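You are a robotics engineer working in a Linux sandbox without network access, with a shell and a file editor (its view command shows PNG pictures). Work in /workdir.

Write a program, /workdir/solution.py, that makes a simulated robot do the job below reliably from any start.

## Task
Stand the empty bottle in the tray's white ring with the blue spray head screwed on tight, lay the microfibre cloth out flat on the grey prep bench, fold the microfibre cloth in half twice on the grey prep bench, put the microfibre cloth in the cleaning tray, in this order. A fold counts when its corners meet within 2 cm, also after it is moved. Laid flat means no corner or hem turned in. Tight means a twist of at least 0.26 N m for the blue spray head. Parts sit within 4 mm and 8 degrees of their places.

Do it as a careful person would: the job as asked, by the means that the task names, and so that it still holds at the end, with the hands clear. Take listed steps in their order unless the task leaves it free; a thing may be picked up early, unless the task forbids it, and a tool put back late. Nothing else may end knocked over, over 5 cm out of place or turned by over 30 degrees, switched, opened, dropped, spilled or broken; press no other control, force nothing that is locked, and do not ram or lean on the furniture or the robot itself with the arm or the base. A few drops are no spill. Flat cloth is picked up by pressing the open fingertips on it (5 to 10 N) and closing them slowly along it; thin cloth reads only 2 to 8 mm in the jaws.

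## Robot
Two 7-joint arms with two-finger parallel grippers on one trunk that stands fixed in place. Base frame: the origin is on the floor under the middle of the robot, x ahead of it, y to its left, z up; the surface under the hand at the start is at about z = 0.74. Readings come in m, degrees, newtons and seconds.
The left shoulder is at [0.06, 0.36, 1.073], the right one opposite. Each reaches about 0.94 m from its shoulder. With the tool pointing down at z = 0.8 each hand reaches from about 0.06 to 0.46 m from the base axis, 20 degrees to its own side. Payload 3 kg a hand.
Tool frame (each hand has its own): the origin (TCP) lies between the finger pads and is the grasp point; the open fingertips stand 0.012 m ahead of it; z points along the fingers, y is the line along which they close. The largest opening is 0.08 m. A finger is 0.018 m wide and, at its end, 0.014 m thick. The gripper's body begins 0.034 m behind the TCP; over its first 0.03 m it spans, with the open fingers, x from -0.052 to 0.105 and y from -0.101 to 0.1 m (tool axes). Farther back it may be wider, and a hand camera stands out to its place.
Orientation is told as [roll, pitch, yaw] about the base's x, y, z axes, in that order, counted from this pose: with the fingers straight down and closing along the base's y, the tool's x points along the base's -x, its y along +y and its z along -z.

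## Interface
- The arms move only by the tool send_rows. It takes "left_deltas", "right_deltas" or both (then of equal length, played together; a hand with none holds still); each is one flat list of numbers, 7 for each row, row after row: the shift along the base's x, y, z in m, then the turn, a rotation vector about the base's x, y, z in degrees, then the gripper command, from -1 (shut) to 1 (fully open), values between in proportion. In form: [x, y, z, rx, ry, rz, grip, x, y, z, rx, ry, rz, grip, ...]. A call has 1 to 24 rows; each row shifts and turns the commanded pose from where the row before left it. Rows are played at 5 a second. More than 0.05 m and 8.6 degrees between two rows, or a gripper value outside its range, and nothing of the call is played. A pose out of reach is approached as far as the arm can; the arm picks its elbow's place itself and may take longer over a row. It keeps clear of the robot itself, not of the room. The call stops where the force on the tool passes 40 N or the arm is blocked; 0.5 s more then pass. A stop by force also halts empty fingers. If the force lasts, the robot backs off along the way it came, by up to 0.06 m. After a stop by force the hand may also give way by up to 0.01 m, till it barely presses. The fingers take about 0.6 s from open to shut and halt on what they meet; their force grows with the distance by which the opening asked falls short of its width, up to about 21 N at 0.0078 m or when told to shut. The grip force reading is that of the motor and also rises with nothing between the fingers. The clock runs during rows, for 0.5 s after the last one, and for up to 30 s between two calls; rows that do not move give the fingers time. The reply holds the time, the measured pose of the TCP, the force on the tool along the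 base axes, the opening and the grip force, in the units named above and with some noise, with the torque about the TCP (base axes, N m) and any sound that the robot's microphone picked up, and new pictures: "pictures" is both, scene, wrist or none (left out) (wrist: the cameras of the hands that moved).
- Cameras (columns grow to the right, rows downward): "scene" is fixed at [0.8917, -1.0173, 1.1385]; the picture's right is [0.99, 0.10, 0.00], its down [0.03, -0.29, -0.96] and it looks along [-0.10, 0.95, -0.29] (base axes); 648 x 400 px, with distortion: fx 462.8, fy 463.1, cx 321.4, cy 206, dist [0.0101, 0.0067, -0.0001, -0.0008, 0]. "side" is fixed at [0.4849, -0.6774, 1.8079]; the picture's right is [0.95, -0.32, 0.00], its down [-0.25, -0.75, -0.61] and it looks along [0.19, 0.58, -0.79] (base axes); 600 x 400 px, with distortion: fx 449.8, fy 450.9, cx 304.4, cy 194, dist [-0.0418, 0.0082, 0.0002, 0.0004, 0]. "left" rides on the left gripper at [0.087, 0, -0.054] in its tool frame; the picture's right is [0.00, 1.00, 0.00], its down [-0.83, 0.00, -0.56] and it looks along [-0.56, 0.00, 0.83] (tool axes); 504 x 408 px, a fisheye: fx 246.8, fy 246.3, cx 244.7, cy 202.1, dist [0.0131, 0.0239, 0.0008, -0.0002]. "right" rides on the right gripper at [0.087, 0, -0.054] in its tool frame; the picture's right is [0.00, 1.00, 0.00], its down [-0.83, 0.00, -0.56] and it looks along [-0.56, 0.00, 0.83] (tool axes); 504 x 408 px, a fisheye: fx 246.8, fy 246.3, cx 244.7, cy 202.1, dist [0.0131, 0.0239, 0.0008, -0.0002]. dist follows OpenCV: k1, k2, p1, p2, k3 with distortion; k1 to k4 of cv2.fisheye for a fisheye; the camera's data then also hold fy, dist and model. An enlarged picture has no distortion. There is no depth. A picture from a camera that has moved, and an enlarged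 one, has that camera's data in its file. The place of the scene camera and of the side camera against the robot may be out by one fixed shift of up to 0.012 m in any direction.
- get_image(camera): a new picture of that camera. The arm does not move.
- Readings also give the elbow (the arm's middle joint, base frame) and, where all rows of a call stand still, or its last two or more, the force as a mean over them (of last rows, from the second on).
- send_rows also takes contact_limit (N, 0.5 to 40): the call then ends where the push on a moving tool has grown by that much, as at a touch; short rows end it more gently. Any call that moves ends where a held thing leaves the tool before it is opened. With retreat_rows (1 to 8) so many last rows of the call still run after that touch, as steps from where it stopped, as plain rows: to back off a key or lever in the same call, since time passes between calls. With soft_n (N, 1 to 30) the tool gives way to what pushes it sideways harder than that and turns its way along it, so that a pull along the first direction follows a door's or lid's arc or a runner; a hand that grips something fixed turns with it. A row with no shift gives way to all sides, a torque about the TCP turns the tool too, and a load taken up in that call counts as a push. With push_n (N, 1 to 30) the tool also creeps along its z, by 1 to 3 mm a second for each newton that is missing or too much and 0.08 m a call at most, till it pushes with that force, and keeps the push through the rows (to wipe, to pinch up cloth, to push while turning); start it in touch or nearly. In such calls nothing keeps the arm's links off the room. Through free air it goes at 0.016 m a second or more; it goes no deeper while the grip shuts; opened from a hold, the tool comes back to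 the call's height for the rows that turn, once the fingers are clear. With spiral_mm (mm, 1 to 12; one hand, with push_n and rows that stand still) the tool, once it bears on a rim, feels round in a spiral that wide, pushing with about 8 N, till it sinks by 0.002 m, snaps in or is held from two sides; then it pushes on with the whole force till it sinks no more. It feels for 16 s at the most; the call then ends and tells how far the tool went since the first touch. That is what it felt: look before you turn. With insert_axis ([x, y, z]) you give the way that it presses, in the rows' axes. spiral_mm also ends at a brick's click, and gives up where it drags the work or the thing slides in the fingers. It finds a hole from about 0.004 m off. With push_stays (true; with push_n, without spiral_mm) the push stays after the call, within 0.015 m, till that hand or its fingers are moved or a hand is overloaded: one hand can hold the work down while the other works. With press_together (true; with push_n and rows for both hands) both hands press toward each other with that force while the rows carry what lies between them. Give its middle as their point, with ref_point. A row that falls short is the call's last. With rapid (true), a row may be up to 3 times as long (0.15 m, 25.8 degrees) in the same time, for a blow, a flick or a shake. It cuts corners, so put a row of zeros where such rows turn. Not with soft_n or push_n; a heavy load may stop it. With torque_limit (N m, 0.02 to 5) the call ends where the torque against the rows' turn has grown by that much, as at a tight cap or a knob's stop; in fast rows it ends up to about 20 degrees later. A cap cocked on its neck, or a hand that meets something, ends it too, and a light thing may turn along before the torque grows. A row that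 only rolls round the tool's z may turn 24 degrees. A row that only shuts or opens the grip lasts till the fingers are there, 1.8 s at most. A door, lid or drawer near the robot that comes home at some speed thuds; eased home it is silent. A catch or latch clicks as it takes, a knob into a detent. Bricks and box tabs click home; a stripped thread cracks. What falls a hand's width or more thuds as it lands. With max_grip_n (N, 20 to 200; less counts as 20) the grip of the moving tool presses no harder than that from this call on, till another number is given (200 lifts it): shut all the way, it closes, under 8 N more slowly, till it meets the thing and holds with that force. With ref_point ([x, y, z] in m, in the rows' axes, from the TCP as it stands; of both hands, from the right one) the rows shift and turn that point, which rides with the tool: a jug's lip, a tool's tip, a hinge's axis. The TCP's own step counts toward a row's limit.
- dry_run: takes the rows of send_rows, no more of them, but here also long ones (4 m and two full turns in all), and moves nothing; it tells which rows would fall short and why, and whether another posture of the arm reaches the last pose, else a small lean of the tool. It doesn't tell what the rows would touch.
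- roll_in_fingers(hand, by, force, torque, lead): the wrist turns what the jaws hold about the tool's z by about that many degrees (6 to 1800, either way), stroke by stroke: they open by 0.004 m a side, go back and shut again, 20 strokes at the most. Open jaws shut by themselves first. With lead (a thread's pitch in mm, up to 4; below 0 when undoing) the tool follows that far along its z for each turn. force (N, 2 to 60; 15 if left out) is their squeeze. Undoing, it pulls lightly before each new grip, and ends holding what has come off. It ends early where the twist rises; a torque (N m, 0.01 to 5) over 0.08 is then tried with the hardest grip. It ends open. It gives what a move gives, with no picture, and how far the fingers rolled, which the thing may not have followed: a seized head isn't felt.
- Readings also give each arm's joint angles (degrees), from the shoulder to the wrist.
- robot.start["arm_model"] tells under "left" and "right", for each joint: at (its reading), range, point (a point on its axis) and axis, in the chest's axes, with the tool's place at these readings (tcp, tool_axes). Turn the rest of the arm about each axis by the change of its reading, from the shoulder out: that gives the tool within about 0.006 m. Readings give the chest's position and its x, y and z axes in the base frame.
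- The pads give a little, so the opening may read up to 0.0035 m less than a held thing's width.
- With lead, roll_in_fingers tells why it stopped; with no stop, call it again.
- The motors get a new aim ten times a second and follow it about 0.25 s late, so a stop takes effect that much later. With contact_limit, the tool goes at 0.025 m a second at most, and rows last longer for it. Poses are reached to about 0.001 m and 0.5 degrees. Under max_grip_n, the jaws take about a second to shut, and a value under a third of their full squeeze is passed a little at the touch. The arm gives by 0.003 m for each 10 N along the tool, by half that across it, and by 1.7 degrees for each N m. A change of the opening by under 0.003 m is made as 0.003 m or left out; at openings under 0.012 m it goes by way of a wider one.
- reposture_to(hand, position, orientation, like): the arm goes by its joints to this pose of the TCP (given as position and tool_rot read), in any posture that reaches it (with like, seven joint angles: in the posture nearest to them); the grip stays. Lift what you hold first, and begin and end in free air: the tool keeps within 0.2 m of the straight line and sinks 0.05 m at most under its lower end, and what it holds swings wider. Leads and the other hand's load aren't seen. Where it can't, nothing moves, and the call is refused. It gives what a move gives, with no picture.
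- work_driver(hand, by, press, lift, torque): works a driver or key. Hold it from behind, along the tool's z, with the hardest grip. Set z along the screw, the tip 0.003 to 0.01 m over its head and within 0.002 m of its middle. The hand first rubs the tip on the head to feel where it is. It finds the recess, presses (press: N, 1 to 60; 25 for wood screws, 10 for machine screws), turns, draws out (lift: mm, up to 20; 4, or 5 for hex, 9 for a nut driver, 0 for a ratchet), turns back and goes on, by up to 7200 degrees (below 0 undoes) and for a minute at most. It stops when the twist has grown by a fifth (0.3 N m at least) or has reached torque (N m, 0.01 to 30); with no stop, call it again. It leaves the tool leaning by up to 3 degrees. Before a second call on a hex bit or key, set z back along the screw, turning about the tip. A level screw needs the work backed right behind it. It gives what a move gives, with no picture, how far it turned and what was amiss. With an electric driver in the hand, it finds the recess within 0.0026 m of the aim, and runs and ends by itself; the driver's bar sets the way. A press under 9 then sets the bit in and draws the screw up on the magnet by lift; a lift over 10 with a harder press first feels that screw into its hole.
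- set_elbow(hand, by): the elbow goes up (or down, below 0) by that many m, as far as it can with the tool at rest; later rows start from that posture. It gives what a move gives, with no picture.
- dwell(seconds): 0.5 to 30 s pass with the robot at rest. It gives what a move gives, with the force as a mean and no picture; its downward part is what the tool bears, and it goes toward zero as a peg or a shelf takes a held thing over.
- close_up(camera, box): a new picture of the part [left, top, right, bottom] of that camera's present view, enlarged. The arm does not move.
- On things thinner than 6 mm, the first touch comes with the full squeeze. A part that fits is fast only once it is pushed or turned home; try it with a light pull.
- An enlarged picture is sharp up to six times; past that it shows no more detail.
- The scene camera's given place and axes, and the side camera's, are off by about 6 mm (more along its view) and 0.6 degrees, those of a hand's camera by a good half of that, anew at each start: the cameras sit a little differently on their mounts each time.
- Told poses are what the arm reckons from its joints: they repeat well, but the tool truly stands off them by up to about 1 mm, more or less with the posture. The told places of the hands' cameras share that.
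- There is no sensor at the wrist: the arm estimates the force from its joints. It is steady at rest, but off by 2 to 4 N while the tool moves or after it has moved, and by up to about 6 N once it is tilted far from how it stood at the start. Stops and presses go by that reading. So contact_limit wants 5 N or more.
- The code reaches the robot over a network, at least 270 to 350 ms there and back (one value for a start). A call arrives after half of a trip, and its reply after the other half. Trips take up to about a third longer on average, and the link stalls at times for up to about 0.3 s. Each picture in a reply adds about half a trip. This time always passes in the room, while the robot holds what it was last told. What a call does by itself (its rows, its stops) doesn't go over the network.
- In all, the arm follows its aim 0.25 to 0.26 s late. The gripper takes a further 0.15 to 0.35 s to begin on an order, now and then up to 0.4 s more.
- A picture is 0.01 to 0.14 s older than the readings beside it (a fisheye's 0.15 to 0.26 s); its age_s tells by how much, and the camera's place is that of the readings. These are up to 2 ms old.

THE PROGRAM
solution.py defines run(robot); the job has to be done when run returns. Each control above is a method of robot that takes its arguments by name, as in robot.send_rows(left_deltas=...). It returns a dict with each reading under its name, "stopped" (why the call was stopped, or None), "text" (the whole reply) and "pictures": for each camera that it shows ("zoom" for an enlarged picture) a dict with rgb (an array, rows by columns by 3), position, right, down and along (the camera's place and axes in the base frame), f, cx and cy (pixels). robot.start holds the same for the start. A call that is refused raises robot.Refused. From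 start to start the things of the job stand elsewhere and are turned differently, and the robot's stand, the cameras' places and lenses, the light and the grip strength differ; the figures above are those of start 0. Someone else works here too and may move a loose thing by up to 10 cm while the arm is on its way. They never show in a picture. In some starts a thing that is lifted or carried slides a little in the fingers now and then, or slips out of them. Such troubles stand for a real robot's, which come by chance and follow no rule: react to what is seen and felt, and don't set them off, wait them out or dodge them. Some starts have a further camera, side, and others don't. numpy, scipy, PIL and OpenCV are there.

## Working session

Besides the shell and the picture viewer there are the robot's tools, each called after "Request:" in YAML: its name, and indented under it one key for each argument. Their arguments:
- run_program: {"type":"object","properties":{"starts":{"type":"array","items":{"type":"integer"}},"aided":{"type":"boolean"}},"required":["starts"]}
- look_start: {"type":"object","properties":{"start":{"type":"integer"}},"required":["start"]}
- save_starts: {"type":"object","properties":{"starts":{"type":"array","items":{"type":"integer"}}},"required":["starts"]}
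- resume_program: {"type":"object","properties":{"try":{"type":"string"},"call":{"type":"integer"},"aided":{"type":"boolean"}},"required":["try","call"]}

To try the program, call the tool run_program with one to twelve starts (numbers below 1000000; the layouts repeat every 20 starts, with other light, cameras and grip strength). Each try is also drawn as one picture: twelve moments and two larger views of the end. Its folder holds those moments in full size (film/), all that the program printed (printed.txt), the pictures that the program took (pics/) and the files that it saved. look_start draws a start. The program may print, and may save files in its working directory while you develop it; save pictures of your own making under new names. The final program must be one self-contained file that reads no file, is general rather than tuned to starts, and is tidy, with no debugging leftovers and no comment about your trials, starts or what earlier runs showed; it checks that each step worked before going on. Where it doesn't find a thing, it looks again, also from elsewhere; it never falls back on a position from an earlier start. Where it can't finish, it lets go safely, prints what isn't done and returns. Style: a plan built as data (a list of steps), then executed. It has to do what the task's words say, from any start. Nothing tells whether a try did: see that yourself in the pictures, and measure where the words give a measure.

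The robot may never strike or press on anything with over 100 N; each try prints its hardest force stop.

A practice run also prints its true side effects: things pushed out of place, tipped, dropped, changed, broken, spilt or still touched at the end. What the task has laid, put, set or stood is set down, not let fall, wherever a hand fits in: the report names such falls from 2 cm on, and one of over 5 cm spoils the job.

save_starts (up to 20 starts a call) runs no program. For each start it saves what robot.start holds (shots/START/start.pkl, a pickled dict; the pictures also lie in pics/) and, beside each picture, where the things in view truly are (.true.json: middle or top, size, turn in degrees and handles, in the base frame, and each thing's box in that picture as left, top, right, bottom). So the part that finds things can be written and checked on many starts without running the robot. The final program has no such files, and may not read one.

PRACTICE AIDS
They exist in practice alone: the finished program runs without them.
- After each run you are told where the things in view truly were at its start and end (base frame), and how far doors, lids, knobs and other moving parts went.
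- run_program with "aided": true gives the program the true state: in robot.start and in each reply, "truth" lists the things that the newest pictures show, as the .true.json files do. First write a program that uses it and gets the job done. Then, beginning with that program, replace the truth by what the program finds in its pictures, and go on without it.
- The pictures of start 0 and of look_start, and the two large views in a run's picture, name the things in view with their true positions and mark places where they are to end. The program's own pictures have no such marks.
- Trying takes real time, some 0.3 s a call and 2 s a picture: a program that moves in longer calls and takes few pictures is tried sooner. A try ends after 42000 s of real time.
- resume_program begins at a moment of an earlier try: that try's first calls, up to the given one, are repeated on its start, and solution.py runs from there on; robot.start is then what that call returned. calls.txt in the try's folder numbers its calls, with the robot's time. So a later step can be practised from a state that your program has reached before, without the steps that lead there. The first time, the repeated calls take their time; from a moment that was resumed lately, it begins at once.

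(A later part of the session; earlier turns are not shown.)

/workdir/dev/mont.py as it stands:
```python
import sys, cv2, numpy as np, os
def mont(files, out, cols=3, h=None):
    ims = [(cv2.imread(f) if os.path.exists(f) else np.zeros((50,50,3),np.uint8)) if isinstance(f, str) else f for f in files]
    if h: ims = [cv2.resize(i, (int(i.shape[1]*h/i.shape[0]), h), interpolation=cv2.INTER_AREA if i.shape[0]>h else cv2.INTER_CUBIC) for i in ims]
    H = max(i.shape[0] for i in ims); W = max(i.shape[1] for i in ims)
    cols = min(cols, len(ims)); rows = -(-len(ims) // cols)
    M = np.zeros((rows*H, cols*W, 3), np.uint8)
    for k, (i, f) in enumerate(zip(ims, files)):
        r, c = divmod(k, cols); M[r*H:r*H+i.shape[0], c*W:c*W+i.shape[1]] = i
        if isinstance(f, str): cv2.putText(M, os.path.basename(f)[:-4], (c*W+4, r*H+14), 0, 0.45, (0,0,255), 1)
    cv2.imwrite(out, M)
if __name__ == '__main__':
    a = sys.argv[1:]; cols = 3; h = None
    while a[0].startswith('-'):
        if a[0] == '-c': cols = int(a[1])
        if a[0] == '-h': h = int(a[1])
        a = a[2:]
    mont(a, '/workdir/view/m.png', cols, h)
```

```bash
cd /workdir; grep -H '^##' runs/046_start*/log.txt | sed 's/runs.046_start//; s/.log.txt:##//' | cut -c1-150
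```

```text
180 flat t291 1.0 (0,)
180 f1 t324 (-11 -14 18 5) (10 -15 20 7) top24 d171 b274 a0 est 17 18
180 f2 t350 z2 (-8 -15 6) (0 -7 11) (-11 -3 16) xy 17 3d 18 top49 d173 b139 a1 est 12
180 slid t366 z2 (-8 -14 6) (0 -7 11) (-10 -2 16) xy 16 3d 17 top44 d173 b140 a-2 est
180 tray t391 z6 (-11 -8 11) (-2 -2 15) (-6 10 17) xy 18 3d 19 top50 d177 b145 a-11 est 20
180 flat t665 0.99 (1,)
180 f1 t701 (-21 -14 11 2) (14 -6 18 10) top21 d174 b268 a1 est 26 19
180 f2 t731 z2 (-23 -13 6) (3 -11 9) (-20 -9 13) xy 26 3d 26 top44 d180 b139 a3 est 22
180 slid t748 z2 (-22 -13 5) (4 -11 8) (-18 -8 13) xy 25 3d 26 top38 d180 b138 a-4 est
180 tray t773 z6 (-21 -11 11) (2 -6 13) (-8 2 17) xy 23 3d 24 top42 d187 b143 a-1 est 11
181 flat t431 1.0 (1,)
181 f1 t481 (-13 -26 4 9) (19 -21 14 8) top19 d174 b276 a-1 est 29 29
181 f2 t514 z5 (-16 -25 2) (-3 -5 11) (-19 -10 15) xy 29 3d 29 top42 d174 b145 a-1 est 30
181 slid t530 z4 (-16 -26 2) (-2 -5 9) (-18 -10 14) xy 30 3d 30 top34 d175 b146 a-3 est
181 tray t555 z9 (-18 -21 6) (-3 0 14) (-21 -3 18) xy 27 3d 27 top41 d181 b151 a-3 est 27
181 flat t750 0.99 (0,)
181 f1 t784 (-8 -13 15 3) (9 -12 19 11) top19 d171 b272 a4 est 16 15
183 flat t497 1.0 (1,)
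183 f1 t533 (-11 -22 6 12) (2 -22 19 12) top25 d167 b275 a0 est 25 27
183 f2 t564 z4 (-13 -21 2) (-4 -4 8) (-10 -9 11) xy 24 3d 24 top38 d174 b140 a1 est 24
183 slid t580 z4 (-13 -21 2) (-4 -4 8) (-9 -9 10) xy 24 3d 24 top34 d175 b141 a-4 est
183 tray t606 z8 (-11 -20 6) (-2 -9 12) (-15 -10 16) xy 23 3d 23 top39 d177 b146 a-2 est 15
185 flat t577 1.0 (1,)
185 f1 t612 (-5 -9 20 2) (17 -12 9 7) top22 d170 b269 a1 est 12 20
185 f2 t638 z2 (-1 -8 7) (1 -12 16) (-14 -4 15) xy 17 3d 19 top45 d172 b140 a1 est 10
185 slid t657 z2 (0 -9 7) (1 -13 15) (-14 -5 15) xy 16 3d 19 top40 d172 b140 a-4 est
185 tray t684 z6 (-2 -8 10) (-2 -12 19) (-15 -1 18) xy 17 3d 19 top45 d180 b149 a-6 est 18
186 flat t404 0.99 (0,)
186 f1 t437 (-11 -15 21 10) (2 -17 20 9) top21 d167 b272 a-1 est 21 13
186 f2 t468 z4 (-6 -17 11) (-1 -8 12) (-8 -6 15) xy 18 3d 19 top38 d175 b138 a0 est 13
186 slid t486 z4 (-6 -16 11) (-2 -8 11) (-8 -6 15) xy 17 3d 18 top33 d175 b139 a-4 est
186 tray t511 z7 (-7 -11 15) (-1 -1 14) (-3 3 18) xy 14 3d 14 top36 d178 b146 a3 est 16
186 flat t695 0.99 (1,)
186 f1 t731 (-11 -20 16 2) (24 -18 15 11) top19 d177 b275 a3 est 23 31
186 f2 t762 z2 (-9 -21 7) (-1 -12 14) (-24 -12 14) xy 26 3d 29 top42 d176 b139 a3 est 12
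186 slid t780 z2 (-8 -19 7) (0 -11 13) (-23 -10 14) xy 24 3d 27 top39 d176 b140 a-3 est
187 flat t305 1.0 (1,)
187 f1 t339 (-5 -9 6 7) (10 -14 17 6) top22 d171 b268 a-9 est 10 17
187 f2 t369 z2 (-7 -9 2) (-2 -17 13) (-11 -8 18) xy 17 3d 20 top44 d176 b143 a-8 est 8
187 slid t385 z2 (-7 -9 2) (-1 -18 12) (-10 -8 17) xy 18 3d 20 top39 d176 b143 a-3 est
187 tray t414 z6 (-7 -10 6) (-3 -16 17) (-6 0 19) xy 16 3d 19 top43 d179 b149 a-4 est 16
188 flat t386 0.99 (0,)
188 f1 FAILED t402 (-331 -6 11 7) (-318 -13 5 3) top16 d336 b256 a1 est
188 flat t421 0.99 (1,)
188 f1 t457 (-17 -19 7 6) (13 -18 14 2) top22 d174 b271 a2 est 26 24
188 f2 t490 z2 (-17 -18 3) (2 -17 10) (-13 -13 17) xy 24 3d 24 top49 d175 b140 a1 est 14
188 slid t509 z2 (-18 -18 3) (1 -17 10) (-13 -13 17) xy 25 3d 25 top42 d175 b141 a-3 est
188 tray t543 z6 (-21 -13 9) (-4 -12 14) (-10 -3 22) xy 25 3d 25 top47 d184 b147 a-8 est 10
189 flat t277 0.99 (1,)
189 f1 t315 (-3 -15 8 2) (7 -15 19 5) top22 d170 b268 a-4 est 6 17
189 f2 t343 z2 (-3 -14 6) (1 -16 9) (-10 -4 24) xy 16 3d 24 top45 d172 b144 a-5 est 16
189 slid t361 z2 (-3 -14 5) (1 -16 9) (-10 -5 23) xy 16 3d 23 top39 d172 b144 a-5 est
189 tray t385 z6 (2 -7 9) (2 -9 13) (-5 4 24) xy 14 3d 19 top41 d181 b140 a0 est 16
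189 flat t748 1.0 (0,)
189 f1 t787 (-7 -9 12 2) (-7 -6 7 5) top19 d169 b268 a2 est 11 8
190 flat t319 1.0 (0,)
190 f1 t354 (-10 -13 6 6) (9 -16 16 4) top25 d171 b270 a2 est 17 18
190 f2 t382 z2 (-12 -15 2) (-3 -11 14) (-11 -10 21) xy 18 3d 24 top44 d173 b138 a2 est 7
190 slid t399 z2 (-12 -14 2) (-4 -10 13) (-12 -9 20) xy 18 3d 23 top42 d173 b139 a-2 est
190 tray t427 z6 (-12 -14 6) (-7 -12 16) (-14 -3 22) xy 18 3d 21 top44 d181 b149 a-7 est 18
190 flat t592 1.0 (1,)
190 f1 t624 (-6 -14 14 9) (-2 -8 20 2) top20 d169 b270 a4 est 15 7
190 f2 t657 z3 (-5 -12 6) (-2 -12 9) (-10 3 21) xy 16 3d 21 top41 d169 b141 a5 est 12
190 slid t674 z3 (-5 -12 6) (-1 -12 8) (-9 2 20) xy 16 3d 20 top37 d170 b140 a-3 est
190 tray t700 z7 (-6 -9 9) (-4 -9 12) (-5 4 22) xy 13 3d 18 top38 d181 b146 a0 est 12
191 flat t317 0.99 (1,)
191 f1 t387 (-11 -14 6 7) (10 -15 11 4) top24 d172 b272 a2 est 19 20
191 f2 t414 z4 (-13 -16 2) (-5 -13 16) (-14 -10 19) xy 20 3d 22 top46 d173 b138 a4 est 8
191 slid t431 z4 (-14 -17 2) (-5 -13 16) (-14 -10 19) xy 22 3d 22 top42 d173 b137 a0 est
191 tray t457 z8 (-13 -13 8) (-7 -12 17) (-11 -2 21) xy 18 3d 18 top46 d182 b145 a-5 est 14
```

```bash
cd /workdir; grep -A60 "== set the spray" runs/046_start184/log.txt | cut -c1-230 | head -64
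```

```text
== set the spray head on the bottle
66 take_head/go L(633 14 815) y92 w43.2 R(630 -111 970) y75 w80.0 T0.74/-0.16 b(633 15 822) y-90 t0 h(632 -105 844) y-104 t0
66 PIC 028_sight_head right
   > see_head [ 630.9 -110.2  920.2] [ 0.   0.  75.5]
69 set_head_on_neck/take_head L(633 14 816) y92 w43.2 R(630 -110 920) y75 w49.9 T0.77/-0.10 b(633 15 822) y-90 t0 h(632 -105 844) y-104 t0
71 take_head/grip L(633 14 815) y92 w43.2 R(630 -110 921) y75 w18.6 T0.78/-0.10 b(633 15 822) y-90 t0 h(632 -105 844) y-105 t0
71 PIC 030_head_in_hand right
   > head_in_hand [ 1.  -0.3 -0.2] [0.  1.7 0.5]
75 set_head_on_neck L(633 14 816) y92 w43.2 R(631 -111 1057) y75 w0.0 T0.78/-0.09 b(633 15 822) y-90 t0 h(632 -105 844) y-106 t0 stopped in row 7 (right hand): the held thing left the tool; the commanded pose is now the measured o
!! Trouble('stopped in row 7 (right hand): the held thing left the tool; the commanded pose is now the measured one')
77 let_go L(633 14 816) y92 w43.2 R(631 -110 1057) y75 w49.7 T0.74/-0.09 b(633 15 822) y-90 t0 h(632 -105 844) y-106 t0
79 let_go L(633 14 816) y92 w43.2 R(630 -110 1107) y75 w49.7 T0.69/-0.20 b(633 15 822) y-90 t0 h(632 -105 844) y-106 t0
80 let_go L(633 14 816) y92 w43.2 R(630 -110 1107) y75 w49.7 T0.69/-0.20 b(633 15 822) y-90 t0 h(632 -105 844) y-106 t0
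83 release_bottle/go L(633 14 816) y93 w43.2 R(430 -359 1080) y30 w79.8 T0.71/0.01 b(633 15 822) y-90 t0 h(632 -105 844) y-106 t0
91 let_go/release_bottle L(632 163 1000) y-45 w80.0 R(430 -359 1080) y30 w79.8 T0.10/-0.01 b(633 15 822) y-90 t0 h(632 -105 844) y-106 t0
== find the bottle and the spray head
94 search/go L(420 360 1150) y0 w80.0 R(480 -100 1150) y0 w79.8 T0.09/-0.29 b(633 15 822) y-90 t0 h(632 -105 844) y-106 t0
94 PIC 032_search scene
94 PIC 033_search right
94 PIC 034_search left
94 PIC 035_search side
99 travel_alone/go L(430 553 1080) y-30 w80.0 R(628 -109 1040) y-30 w79.8 T-0.09/-0.11 b(633 15 822) y-90 t0 h(632 -105 844) y-106 t0
99 PIC 036_sight_head right
104 travel_alone/go L(430 553 1080) y-30 w80.0 R(629 -109 980) y168 w79.8 T0.00/-0.12 b(633 15 822) y-90 t0 h(632 -105 844) y-106 t0
104 PIC 038_sight_head right
109 travel_alone/go L(430 553 1080) y-30 w80.0 R(631 -108 1000) y68 w79.8 T-0.03/-0.23 b(633 15 822) y-90 t0 h(632 -105 844) y-106 t0
109 PIC 040_sight_head right
== hold the bottle
114 hold_bottle/go L(632 216 1000) y-30 w80.0 R(631 -108 1000) y68 w79.8 T-0.02/-0.10 b(633 15 822) y-90 t0 h(632 -105 844) y-106 t0
117 hold_bottle L(631 216 930) y89 w80.0 R(631 -108 1000) y68 w79.8 T0.59/-0.20 b(633 15 822) y-90 t0 h(632 -105 844) y-106 t0
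117 PIC 042_see_bottle left
   > see_bottle [633.6  12.6 740.1]
121 hold_bottle L(634 123 815) y88 w80.0 R(631 -108 1000) y68 w79.8 T0.70/-0.07 b(633 15 822) y-90 t0 h(632 -105 844) y-106 t0
121 PIC 044_see_bottle left
   > see_bottle [633.1  13.1 740.2]
124 hold_bottle L(634 73 815) y88 w80.0 R(631 -108 1000) y68 w79.8 T0.60/-0.10 b(633 15 822) y-90 t0 h(632 -105 844) y-106 t0
124 PIC 046_see_bottle left
   > see_bottle [633.2  13.  740. ]
127 hold_bottle L(634 15 815) y88 w80.0 R(631 -108 1000) y68 w79.8 T0.61/-0.07 b(633 15 822) y-90 t0 h(632 -105 844) y-106 t0
129 hold_bottle/grip L(633 15 816) y88 w43.2 R(631 -108 1000) y68 w79.8 T0.57/-0.07 b(634 15 822) y-90 t0 h(632 -105 844) y-106 t0
== set the spray head on the bottle
130 take_head/go L(633 15 816) y88 w43.2 R(630 -111 971) y74 w79.8 T0.57/-0.14 b(634 15 822) y-90 t0 h(632 -105 844) y-106 t0
130 PIC 048_sight_head right
   > see_head [ 630.3 -110.5  920.2] [-0.1  0.3 73.9]
134 set_head_on_neck/take_head L(633 15 816) y88 w43.2 R(630 -110 920) y74 w49.7 T0.52/-0.16 b(634 15 822) y-90 t0 h(632 -105 844) y-106 t0
135 take_head/grip L(633 15 816) y88 w43.2 R(630 -111 920) y74 w19.1 T0.52/-0.16 b(634 15 822) y-90 t0 h(632 -105 844) y-106 t0
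135 PIC 050_head_in_hand right
   > head_in_hand [ 1.3 -0.4 -0. ] [0.  1.4 0.4]
140 set_head_on_neck L(633 15 816) y88 w43.2 R(632 13 1082) y74 w19.1 T0.62/-0.12 b(634 16 822) y-90 t0 h(634 19 1006) y-106 t0
140 PIC 052_head_in_hand right
   > head_in_hand [ 0.6 -0.4  0.4] [0.  1.6 0.2]
143 set_head_on_neck L(633 15 816) y88 w43.2 R(632 12 1082) y74 w19.1 T0.58/-0.12 b(634 15 822) y-90 t0 h(634 18 1006) y-106 t0
151 set_head_on_neck/lower_to_touch L(633 15 816) y89 w43.2 R(632 13 945) y74 w19.1 T0.68/-0.03 b(634 16 822) y-90 t0 h(634 19 869) y-106 t0 stopped in row 6 (right hand): the force on the tool changed by as much as was asked; the
== screw the spray head tight
153 screw_head_tight/turn_head L(634 15 816) y91 w43.2 R(632 13 945) y-12 w19.1 T0.65/0.04 b(634 16 822) y-90 t0 h(638 11 869) y168 t0
160 screw_head_tight/grip_half_a_turn_back L(634 15 815) y88 w43.2 R(634 14 966) y168 w45.1 T0.60/-0.26 b(635 15 822) y-90 t0 h(641 15 868) y171 t12 stops so far: 1, the hardest at 55 N stopped in row 2 (right hand): the force on 
!! Trouble('stopped in row 2 (right hand): the force on the tool passed its limit at 55 N (the readings are from after the stop); the commanded pose is now the measured one')
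163 let_go/set_down L(634 15 815) y87 w43.2 R(630 -110 1081) y168 w45.1 T0.72/-0.33 b(635 16 822) y-90 t0 h(641 15 868) y171 t12 stops so far: 1, the hardest at 55 N
172 set_down/lower_to_touch L(634 15 815) y86 w43.2 R(630 -110 914) y168 w45.1 T0.74/0.00 b(635 16 822) y-90 t0 h(641 15 868) y171 t12 stops so far: 1, the hardest at 55 N
174 let_go L(634 15 815) y86 w43.2 R(630 -110 915) y168 w49.9 T0.74/-0.06 b(635 16 822) y-90 t0 h(641 16 868) y171 t12 stops so far: 1, the hardest at 55 N
175 let_go L(634 15 815) y86 w43.2 R(630 -109 964) y168 w49.9 T0.76/-0.05 b(635 16 822) y-90 t0 h(641 16 868) y171 t12 stops so far: 1, the hardest at 55 N
177 let_go L(634 15 815) y86 w43.2 R(630 -109 1000) y168 w49.9 T0.75/-0.17 b(635 16 822) y-90 t0 h(641 16 868) y171 t12 stops so far: 1, the hardest at 55 N
180 release_bottle/go L(634 15 815) y86 w43.2 R(430 -360 1079) y29 w80.0 T0.82/-0.03 b(635 16 822) y-90 t0 h(641 16 868) y171 t12 stops so far: 1, the hardest at 55 N
189 let_go/release_bottle L(634 165 1000) y-45 w80.0 R(430 -360 1080) y29 w80.0 T-0.08/-0.06 b(635 16 822) y-90 t0 h(640 16 868) y171 t12 stops so far: 1, the hardest at 55 N
```

```bash
cd /workdir; for s in runs/046_start*; do [ $s = runs/046_start184 ] && continue; echo "=== $s"; grep -B2 '^!!' $s/log.txt | grep -v '^--' | cut -c1-175; done | head -110
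```

```text
=== runs/046_start180
536 travel_alone/go L(437 225 770) y-180 w3.0 R(362 -80 880) y0 w29.6 (573 58 2) (349 -114 17) (587 -27 2) (426 225 28) 0.58 top32 left hand out of reach, approached as far as
536 travel_alone/go L(437 225 770) y-180 w3.0 R(362 -80 880) y0 w29.6 (573 58 2) (349 -114 17) (587 -27 2) (426 225 28) 0.58 top32 left hand out of reach, approached as far as
!! Trouble('the hands would meet')
=== runs/046_start181
267 travel_alone/go L(547 4 867) y-113 w80.1 R(330 -87 792) y22 w2.4 (333 -86 52) (500 106 2) (449 275 14) (532 -46 6) 0.62 top52
267 PIC 055_pinch_cloth left
!! Trouble('the cloth is not where it was')
=== runs/046_start182
285 travel_alone/go L(600 63 866) y-110 w79.7 R(380 -23 791) y22 w2.2 (380 -23 52) (529 191 5) (514 344 13) (584 16 6) 0.62 top52
285 PIC 061_pinch_cloth left
!! Trouble('the cloth is not where it was')
356 travel_alone/go L(429 612 1074) y-30 w79.7 R(442 2 865) y-15 w79.9 (370 -6 4) (547 -273 3) (571 -312 2) (508 14 2) 0.48 top39
356 PIC 066_pinch_cloth right
!! Trouble('the cloth is not where it was')
376 travel_alone/go L(429 612 1074) y-29 w79.7 R(444 8 865) y-19 w79.9 (370 -6 4) (547 -273 3) (571 -312 2) (508 14 2) 0.48 top39
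376 PIC 069_pinch_cloth right
!! Trouble('the cloth is not where it was')
514 lay_flat/lay_by_hem L(489 335 999) y-90 w1.7 R(490 117 997) y90 w3.6 (489 109 245) (608 74 2) (647 314 5) (489 346 247) 0.48 top260
515 lay_by_hem/lay_down L(386 340 1074) y-89 w0.0 R(385 121 1072) y90 w3.6 (385 113 320) (325 140 26) (473 139 6) (294 117 137) 0.23 top336 stopped in row 3 (left hand): the h
!! Trouble('stopped in row 3 (left hand): the held thing left the tool; the commanded pose is now the measured one')
616 travel_alone/go L(489 323 770) y0 w2.5 R(569 111 1043) y29 w79.7 (466 -47 2) (667 218 2) (488 323 38) (536 58 2) 0.65 top38
616 PIC 085_take_short_hem right
!! Trouble('no corner of the doubled cloth lies free')
754 travel_alone/go L(494 342 768) y0 w2.4 R(568 112 1041) y29 w79.9 (491 342 34) (387 182 2) (391 -39 12) (562 216 5) 0.44 top34
754 PIC 095_take_short_hem right
!! Trouble('no corner of the doubled cloth lies free')
=== runs/046_start183
108 screw_head_tight/grip_half_a_turn_back L(644 81 816) y89 w44.5 R(644 77 928) y171 w44.8 T0.37/-0.06 b(645 80 825) y-127 t3 h(640 82 864) y-39 t3
110 grip_half_a_turn_back/grip L(645 83 816) y88 w44.5 R(644 75 928) y171 w25.8 T0.57/-0.39 b(645 82 825) y-127 t3 h(640 83 865) y-35 t3
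!! Trouble('the right hand has no proper hold of the spray head')
340 travel_alone/go L(554 56 868) y-108 w80.2 R(339 -39 792) y20 w2.3 (339 -40 54) (459 198 5) (451 333 19) (535 11 10) 0.55 top54
340 PIC 073_pinch_cloth left
!! Trouble('the cloth is not where it was')
=== runs/046_start185
263 travel_alone/go L(438 279 771) y0 w3.7 R(354 -72 880) y0 w30.5 (315 -31 8) (498 194 5) (437 281 15) (569 13 3) 0.58 top38
263 travel_alone/go L(438 279 771) y0 w3.7 R(354 -72 880) y0 w30.5 (315 -31 8) (498 194 5) (437 281 15) (569 13 3) 0.58 top38
!! Trouble('the hands would meet')
=== runs/046_start186
299 travel_alone/go L(549 -6 868) y-110 w80.0 R(329 -86 792) y22 w2.1 (519 67 5) (332 -88 62) (519 -67 2) (457 260 9) 0.56 top62
299 PIC 058_pinch_cloth left
!! Trouble('the cloth is not where it was')
=== runs/046_start187
546 travel_alone/go L(436 352 771) y0 w3.3 R(527 154 1042) y29 w80.1 (514 292 7) (347 38 11) (348 49 11) (376 302 6) 0.4 top30
546 PIC 089_take_short_hem right
!! Trouble('no corner of the doubled cloth lies free')
628 travel_alone/go L(430 662 1079) y-29 w79.9 R(349 -6 868) y-16 w79.9 (494 150 5) (472 405 2) (564 277 9) (344 37 11) 0.55 top30
628 PIC 095_pinch_cloth right
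!! Trouble('the cloth is not where it was')
717 travel_alone/go L(441 377 770) y0 w3.3 R(527 154 1043) y29 w80.1 (337 45 19) (539 274 4) (486 354 17) (388 116 2) 0.42 top38
717 PIC 102_take_short_hem right
!! Trouble('no corner of the doubled cloth lies free')
742 PIC 105_pinch_cloth right
   > corner_in (486 364)
!! Trouble('the cloth lies where a hand cannot take it')
=== runs/046_start188
106 screw_head_tight/grip_half_a_turn_back L(532 -15 816) y90 w43.5 R(534 -18 934) y170 w45.1 T0.04/-0.10 b(532 -16 822) y-98 t0 h(537 -20 861) y147 t0
108 grip_half_a_turn_back/grip L(532 -15 816) y90 w43.2 R(534 -18 935) y169 w25.1 T0.52/-0.63 b(532 -16 822) y-97 t0 h(538 -19 861) y151 t0
!! Trouble('the right hand has no proper hold of the spray head')
401 pinch_cloth/close_on_cloth L(380 260 754) y-88 w3.5 R(388 66 755) y92 w0.0 (705 49 7) (385 38 10) (370 285 5) (688 303 3) 0.96 top15 stops so far: 1, the hardest at 46 N
403 fold_once/pinch_cloth L(380 260 755) y-88 w3.5 R(388 65 772) y92 w0.0 (705 49 7) (374 38 11) (370 285 5) (688 303 3) 0.98 top16 stops so far: 1, the hardest at 46 N stoppe
!! Trouble('stopped in row 1 (right hand): the held thing left the tool; the commanded pose is now the measured one')
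713 travel_alone/go L(510 -14 867) y-119 w79.9 R(288 -85 792) y19 w2.4 (452 100 2) (286 -83 49) (479 -72 10) (439 257 2) 0.62 top57 stops so far: 1, the hardest at 46 N
713 PIC 114_pinch_cloth left
!! Trouble('the cloth is not where it was')
=== runs/046_start189
637 pinch_cloth/close_on_cloth L(430 513 1078) y-29 w79.6 R(256 -101 754) y9 w7.5 (471 71 2) (247 -104 14) (494 -52 13) (416 264 2) 0.62 top22
639 open_out/take_short_hem L(430 513 1078) y-29 w79.6 R(255 -104 793) y18 w0.0 (471 71 2) (248 -116 9) (494 -52 13) (416 264 2) 0.63 top22 stopped in row 3 (right hand): the 
!! Trouble('stopped in row 3 (right hand): the held thing left the tool; the commanded pose is now the measured one')
=== runs/046_start190
=== runs/046_start191
679 travel_alone/go L(473 -149 1025) y-19 w79.6 R(380 -426 775) y0 w7.2 (439 -294 3) (313 -270 20) (303 -284 3) (337 -283 3) 0.31 top48
679 PIC 091_trail_from_right_hand left
!! Trouble('the cloth does not hang open')
772 lay_flat/open_out L(418 205 997) y-90 w3.2 R(418 11 998) y90 w3.2 (382 -42 10) (419 15 247) (407 223 238) (509 179 2) 0.26 top262
772 open_out/lay_down L(418 205 997) y-90 w3.2 R(418 11 998) y90 w3.2 (382 -42 10) (419 15 247) (407 223 238) (509 179 2) 0.26 top262
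!! Trouble('the hands would meet')
```

```bash
cd /workdir; cat > /tmp/f1b.py <<'E'
import re,glob,numpy as np
np.set_printoptions(suppress=True,linewidth=200)
def parse(l):
    g=[np.array(list(map(int,m.split()))) for m in re.findall(r'\(([-0-9]+ [-0-9]+ [-0-9]+)\)',l)]
    return g[0],g[1],np.array(g[2:6])
for run in ('034','046'):
  rows=[]
  for d in sorted(glob.glob(f'/workdir/runs/{run}_start*')):
    L=open(d+'/log.txt').read().split('\n')
    for i,l in enumerate(L):
        if l=='== fold the cloth in half':
            seg=[]
            for m in L[i+1:]:
                if m.startswith(('==','!!')): break
                seg.append(m)
            fo=[m for m in seg if re.match(r'\d+ fold_once L',m)]; rel=[m for m in seg if 'release_cloth' in m]; cl=[m for m in seg if 'close_on_cloth' in m]
            if len(fo)<2 or not rel: continue
            l0,r0,c0=parse(cl[0]); o=np.argsort(c0[:,0]); near=o[:2][np.argsort(-c0[o[:2],1])]; far=o[2:][np.argsort(-c0[o[2:],1])]
            ac=(c0[far[0]]-c0[far[1]])[:2]; ac=ac/np.linalg.norm(ac); R=np.array([[ac[1],-ac[0]],ac])
            def mid(c,k): return R@c[k,:2].mean(0)
            out=[]
            l1,r1,c1=parse(cl[-1]); l2,r2,c2=parse(fo[0]); l3,r3,c3=parse(fo[1]); _,_,c4=parse(rel[0])
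            hm=lambda l,r:R@((l+r)[:2]/2)
            out=[(mid(c0,near)-mid(c0,far))[1], (mid(c0,near)-hm(l0,r0))[1], *(mid(c1,near)-hm(l1,r1)), *(mid(c2,near)-hm(l2,r2)), *(hm(l3,r3)-mid(c2,far)), *(mid(c3,far)-mid(c2,far)), *(mid(c3,near)-hm(l3,r3)), *(mid(c3,near)-mid(c3,far)), *(mid(c4,near)-mid(c4,far))]
            rows.append(out); print(d[-3:],len(cl),' '.join('%4.0f'%v for v in out))
  rows=np.array(rows); print('mean ',' '.join('%4.0f'%v for v in rows.mean(0))); print('sd   ',' '.join('%4.1f'%v for v in rows.std(0))); print('corr s',np.round([np.corrcoef(rows[:,k],rows[:,-1])[0,1] for k in range(16)],1)); print('corr c',np.round([np.corrcoef(rows[:,k],rows[:,-2])[0,1] for k in range(16)],1))
print('shear0 | hem-hand y0 | pinched x y | top x y | hand-far x y | far moved x y | hem-hand end x y | T-B held x y | T-B released x y')
E
python /tmp/f1b.py
```

```text
168 2   16    1   -9    2   -9    2  -20   -9    2   -1   -9    1  -31   -7    4  -15
168 2    1    2   -7   -0   -1    1  -18  -11    3    0    6   -0  -14  -12   -7  -11
169 2   -7    1  -11   -0  -10   -2  -26  -11    3    2  -11   -1  -40  -13   -2  -12
170 2    5   -1  -11    1   -8    0  -21  -10    5   -0   -4   -0  -30  -10   -4   -9
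170 3    2   -0  -11   -4  -11   -4  -24  -10    1    0  -12   -4  -37  -14    2   -9
171 3    2   -1  -12    3  -12    4  -22   -9    2    1  -11    4  -35   -6    4  -12
171 2   -7    0   -6   -6  -12   -5  -16  -12    4    1  -11   -4  -31  -16    5  -11
172 2    9    1   -8    7   -5    6  -16   -8    6   -1   -3    5  -26   -2    5  -11
172 2    1    0  -12    1  -14    1  -20  -12    6   -0  -13    2  -40  -10   -2   -9
173 2    1   -1   -7   -4   -7   -5  -27   -9    3    0   -8   -4  -38  -13   -1  -11
174 2   -4    1  -11    2   -6   -1  -21  -13    2   -1   -2    1  -26  -12   -2  -11
174 2   -1    2   -6    1   -5    3  -26  -10    3    1   -6    4  -35   -7   -1  -10
175 2    6   -0  -10    1  -10    1  -29   -8    3   -2   -9    2  -41   -4   -1  -13
175 2    7    0  -12    1  -13    0  -24  -12    2    1  -13    1  -39  -11    2  -15
176 2    3   -1   -1   -5   -6   -2  -22   -8    4    4   -5   -2  -31  -14   -8  -11
176 2   10   -1  -12   -3  -13   -2  -25   -9    4    1  -13   -1  -41  -11   -4  -15
177 2    5    1   -8    4   -1    5  -26  -10    4    0   -2    5  -32   -5    2  -12
178 2   -0   -1   -2    0    0    0  -17  -12    7    2    3    0  -22  -13   -4  -18
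178 2   -5   -2  -13   -3  -13   -2  -30  -11    3    0  -12   -1  -45  -12   -5  -18
mean     2    0   -9   -0   -8    0  -23  -10    4    0   -7    0  -33  -10   -1  -12
sd     5.8  1.1  3.3  3.3  4.3  3.0  4.0  1.5  1.6  1.2  5.5  2.7  7.6  3.7  3.8  2.6
corr s [-0.1  0.4 -0.   0.1  0.   0.1  0.2  0.1 -0.  -0.1  0.1  0.   0.2  0.1  0.1  1. ]
corr c [ 0.2  0.3 -0.2  0.4 -0.2  0.3  0.2  0.1 -0.2 -0.4 -0.3  0.3 -0.1  0.4  1.   0.1]
180 2   12   -1   -8    1   -9    2  -22  -10    3    0   -9    2  -34   -8   -1  -14
180 3   13   -0  -10   -2   -9   -4  -19   -7    4    0   -4   -3  -27  -10   -4  -10
181 5    0   -0    2   -1    2    1  -23  -15    1   -3    2    1  -21  -12    3  -23
181 2    2    1   -7   -1   -7   -0  -21  -12    4    0   -7   -1  -32  -12    1  -13
183 2    1   -8  -12   -5  -17   -5  -22   -7    5    1   -4   -9  -31  -17   -4  -22
185 2   12   -0   -0    2    0    1  -20   -7    6   -0   -0    1  -26   -7    5  -11
186 2   -2   -2    0   -1   -1   -1  -23  -13    2    0   -1   -1  -26  -14   -5  -16
186 2   13   -1   -5    1   -4    0  -19  -14    4    1   -4    1  -27  -14    6  -20
187 2    4    1   -5    2   -3    4  -22  -10    4    1   -3    4  -30   -8    2  -11
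188 2    7    2   -7    1   -6    3  -24  -15    1   -0   -5    3  -30  -11   -2  -19
189 2   -2   -2   -1   -4   -7   -3  -16  -12    5    1   -6   -3  -27  -16    2  -15
189 2  -11    0   -0    1   -1    1  -26  -12    4    0   -0    1  -30  -12   -7   -7
190 2    8   -1   -5   -1   -4    0  -23   -9    7    2   -4   -0  -33  -11   -1  -14
190 2   -8   -0   -4   -1   -4   -1  -24  -11    5    2   -4   -1  -33  -14   -3  -11
191 2    7    1   -2    1   -2    2  -29  -12    3    0   -1    2  -33  -10   -1  -14
mean     4   -1   -4   -1   -5   -0  -22  -11    4    0   -3   -0  -29  -12   -1  -15
sd     7.2  2.2  4.0  2.1  4.5  2.4  2.9  2.6  1.5  1.1  2.8  3.1  3.5  2.9  3.6  4.5
corr s [-0.2  0.4  0.1  0.3  0.2  0.1 -0.1  0.4  0.5  0.5 -0.1  0.2 -0.3  0.4 -0.3  1. ]
corr c [ 0.5  0.2  0.2  0.3  0.3  0.3  0.4 -0.1  0.1 -0.2 -0.   0.3  0.3  0.3  1.  -0.3]
shear0 | hem-hand y0 | pinched x y | top x y | hand-far x y | far moved x y | hem-hand end x y | T-B held x y | T-B released x y
```

```bash
cd /workdir; python dev/mont.py -c 4 -h 330 runs/046_start181/054_*.jpg runs/046_start181/055_*.jpg runs/046_start182/061_*.jpg runs/046_start183/073_*.jpg runs/046_start186/058_*.jpg runs/046_start182/065_*.jpg runs/046_start182/066_*.jpg runs/046_start187/095_*.jpg; grep -B14 -m1 '^!!' runs/046_start181/log.txt | cut -c1-170
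```

```text
226 open_out/lay_doubled L(657 290 997) y0 w2.4 R(563 -99 996) y0 w2.4 (566 -99 258) (573 158 84) (662 290 257) (636 38 75) 0.33 top258
229 open_out/lay_doubled L(446 285 767) y0 w2.4 R(354 -94 767) y0 w2.4 (357 -94 29) (510 139 2) (451 285 27) (564 -2 6) 0.62 top29
232 take_short_hem/release_cloth L(446 285 767) y0 w2.4 R(354 -94 876) y0 w30.4 (325 -94 6) (514 141 2) (451 285 27) (563 -1 6) 0.65 top27
235 travel_alone/go L(446 285 767) y0 w2.4 R(557 89 1040) y29 w80.1 (325 -94 6) (514 141 2) (451 285 27) (563 -1 6) 0.65 top27
235 PIC 053_take_short_hem right
239 take_short_hem/release_cloth L(445 285 877) y0 w30.4 R(556 89 1040) y29 w80.1 (325 -94 6) (514 141 2) (452 307 15) (563 -1 6) 0.66 top18
243 travel_alone/go L(429 563 1077) y-29 w80.1 R(350 -103 867) y-22 w80.1 (325 -94 6) (514 141 2) (452 307 15) (563 -1 6) 0.66 top18
243 PIC 054_pinch_cloth right
   > corner_in (326 -94)
249 pinch_cloth/close_on_cloth L(429 563 1077) y-29 w80.1 R(330 -83 755) y157 w44.1 (325 -94 6) (514 141 2) (452 307 15) (563 -1 6) 0.66 top18
258 pinch_cloth/close_on_cloth L(429 563 1077) y-29 w80.1 R(331 -82 754) y157 w2.4 (328 -81 14) (507 126 2) (450 290 14) (553 -18 7) 0.65 top18
261 open_out/take_short_hem L(428 563 1077) y-29 w80.1 R(330 -88 792) y22 w2.4 (333 -86 52) (500 106 2) (449 275 14) (532 -46 6) 0.62 top52
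267 travel_alone/go L(547 4 867) y-113 w80.1 R(330 -87 792) y22 w2.4 (333 -86 52) (500 106 2) (449 275 14) (532 -46 6) 0.62 top52
267 PIC 055_pinch_cloth left
!! Trouble('the cloth is not where it was')
```

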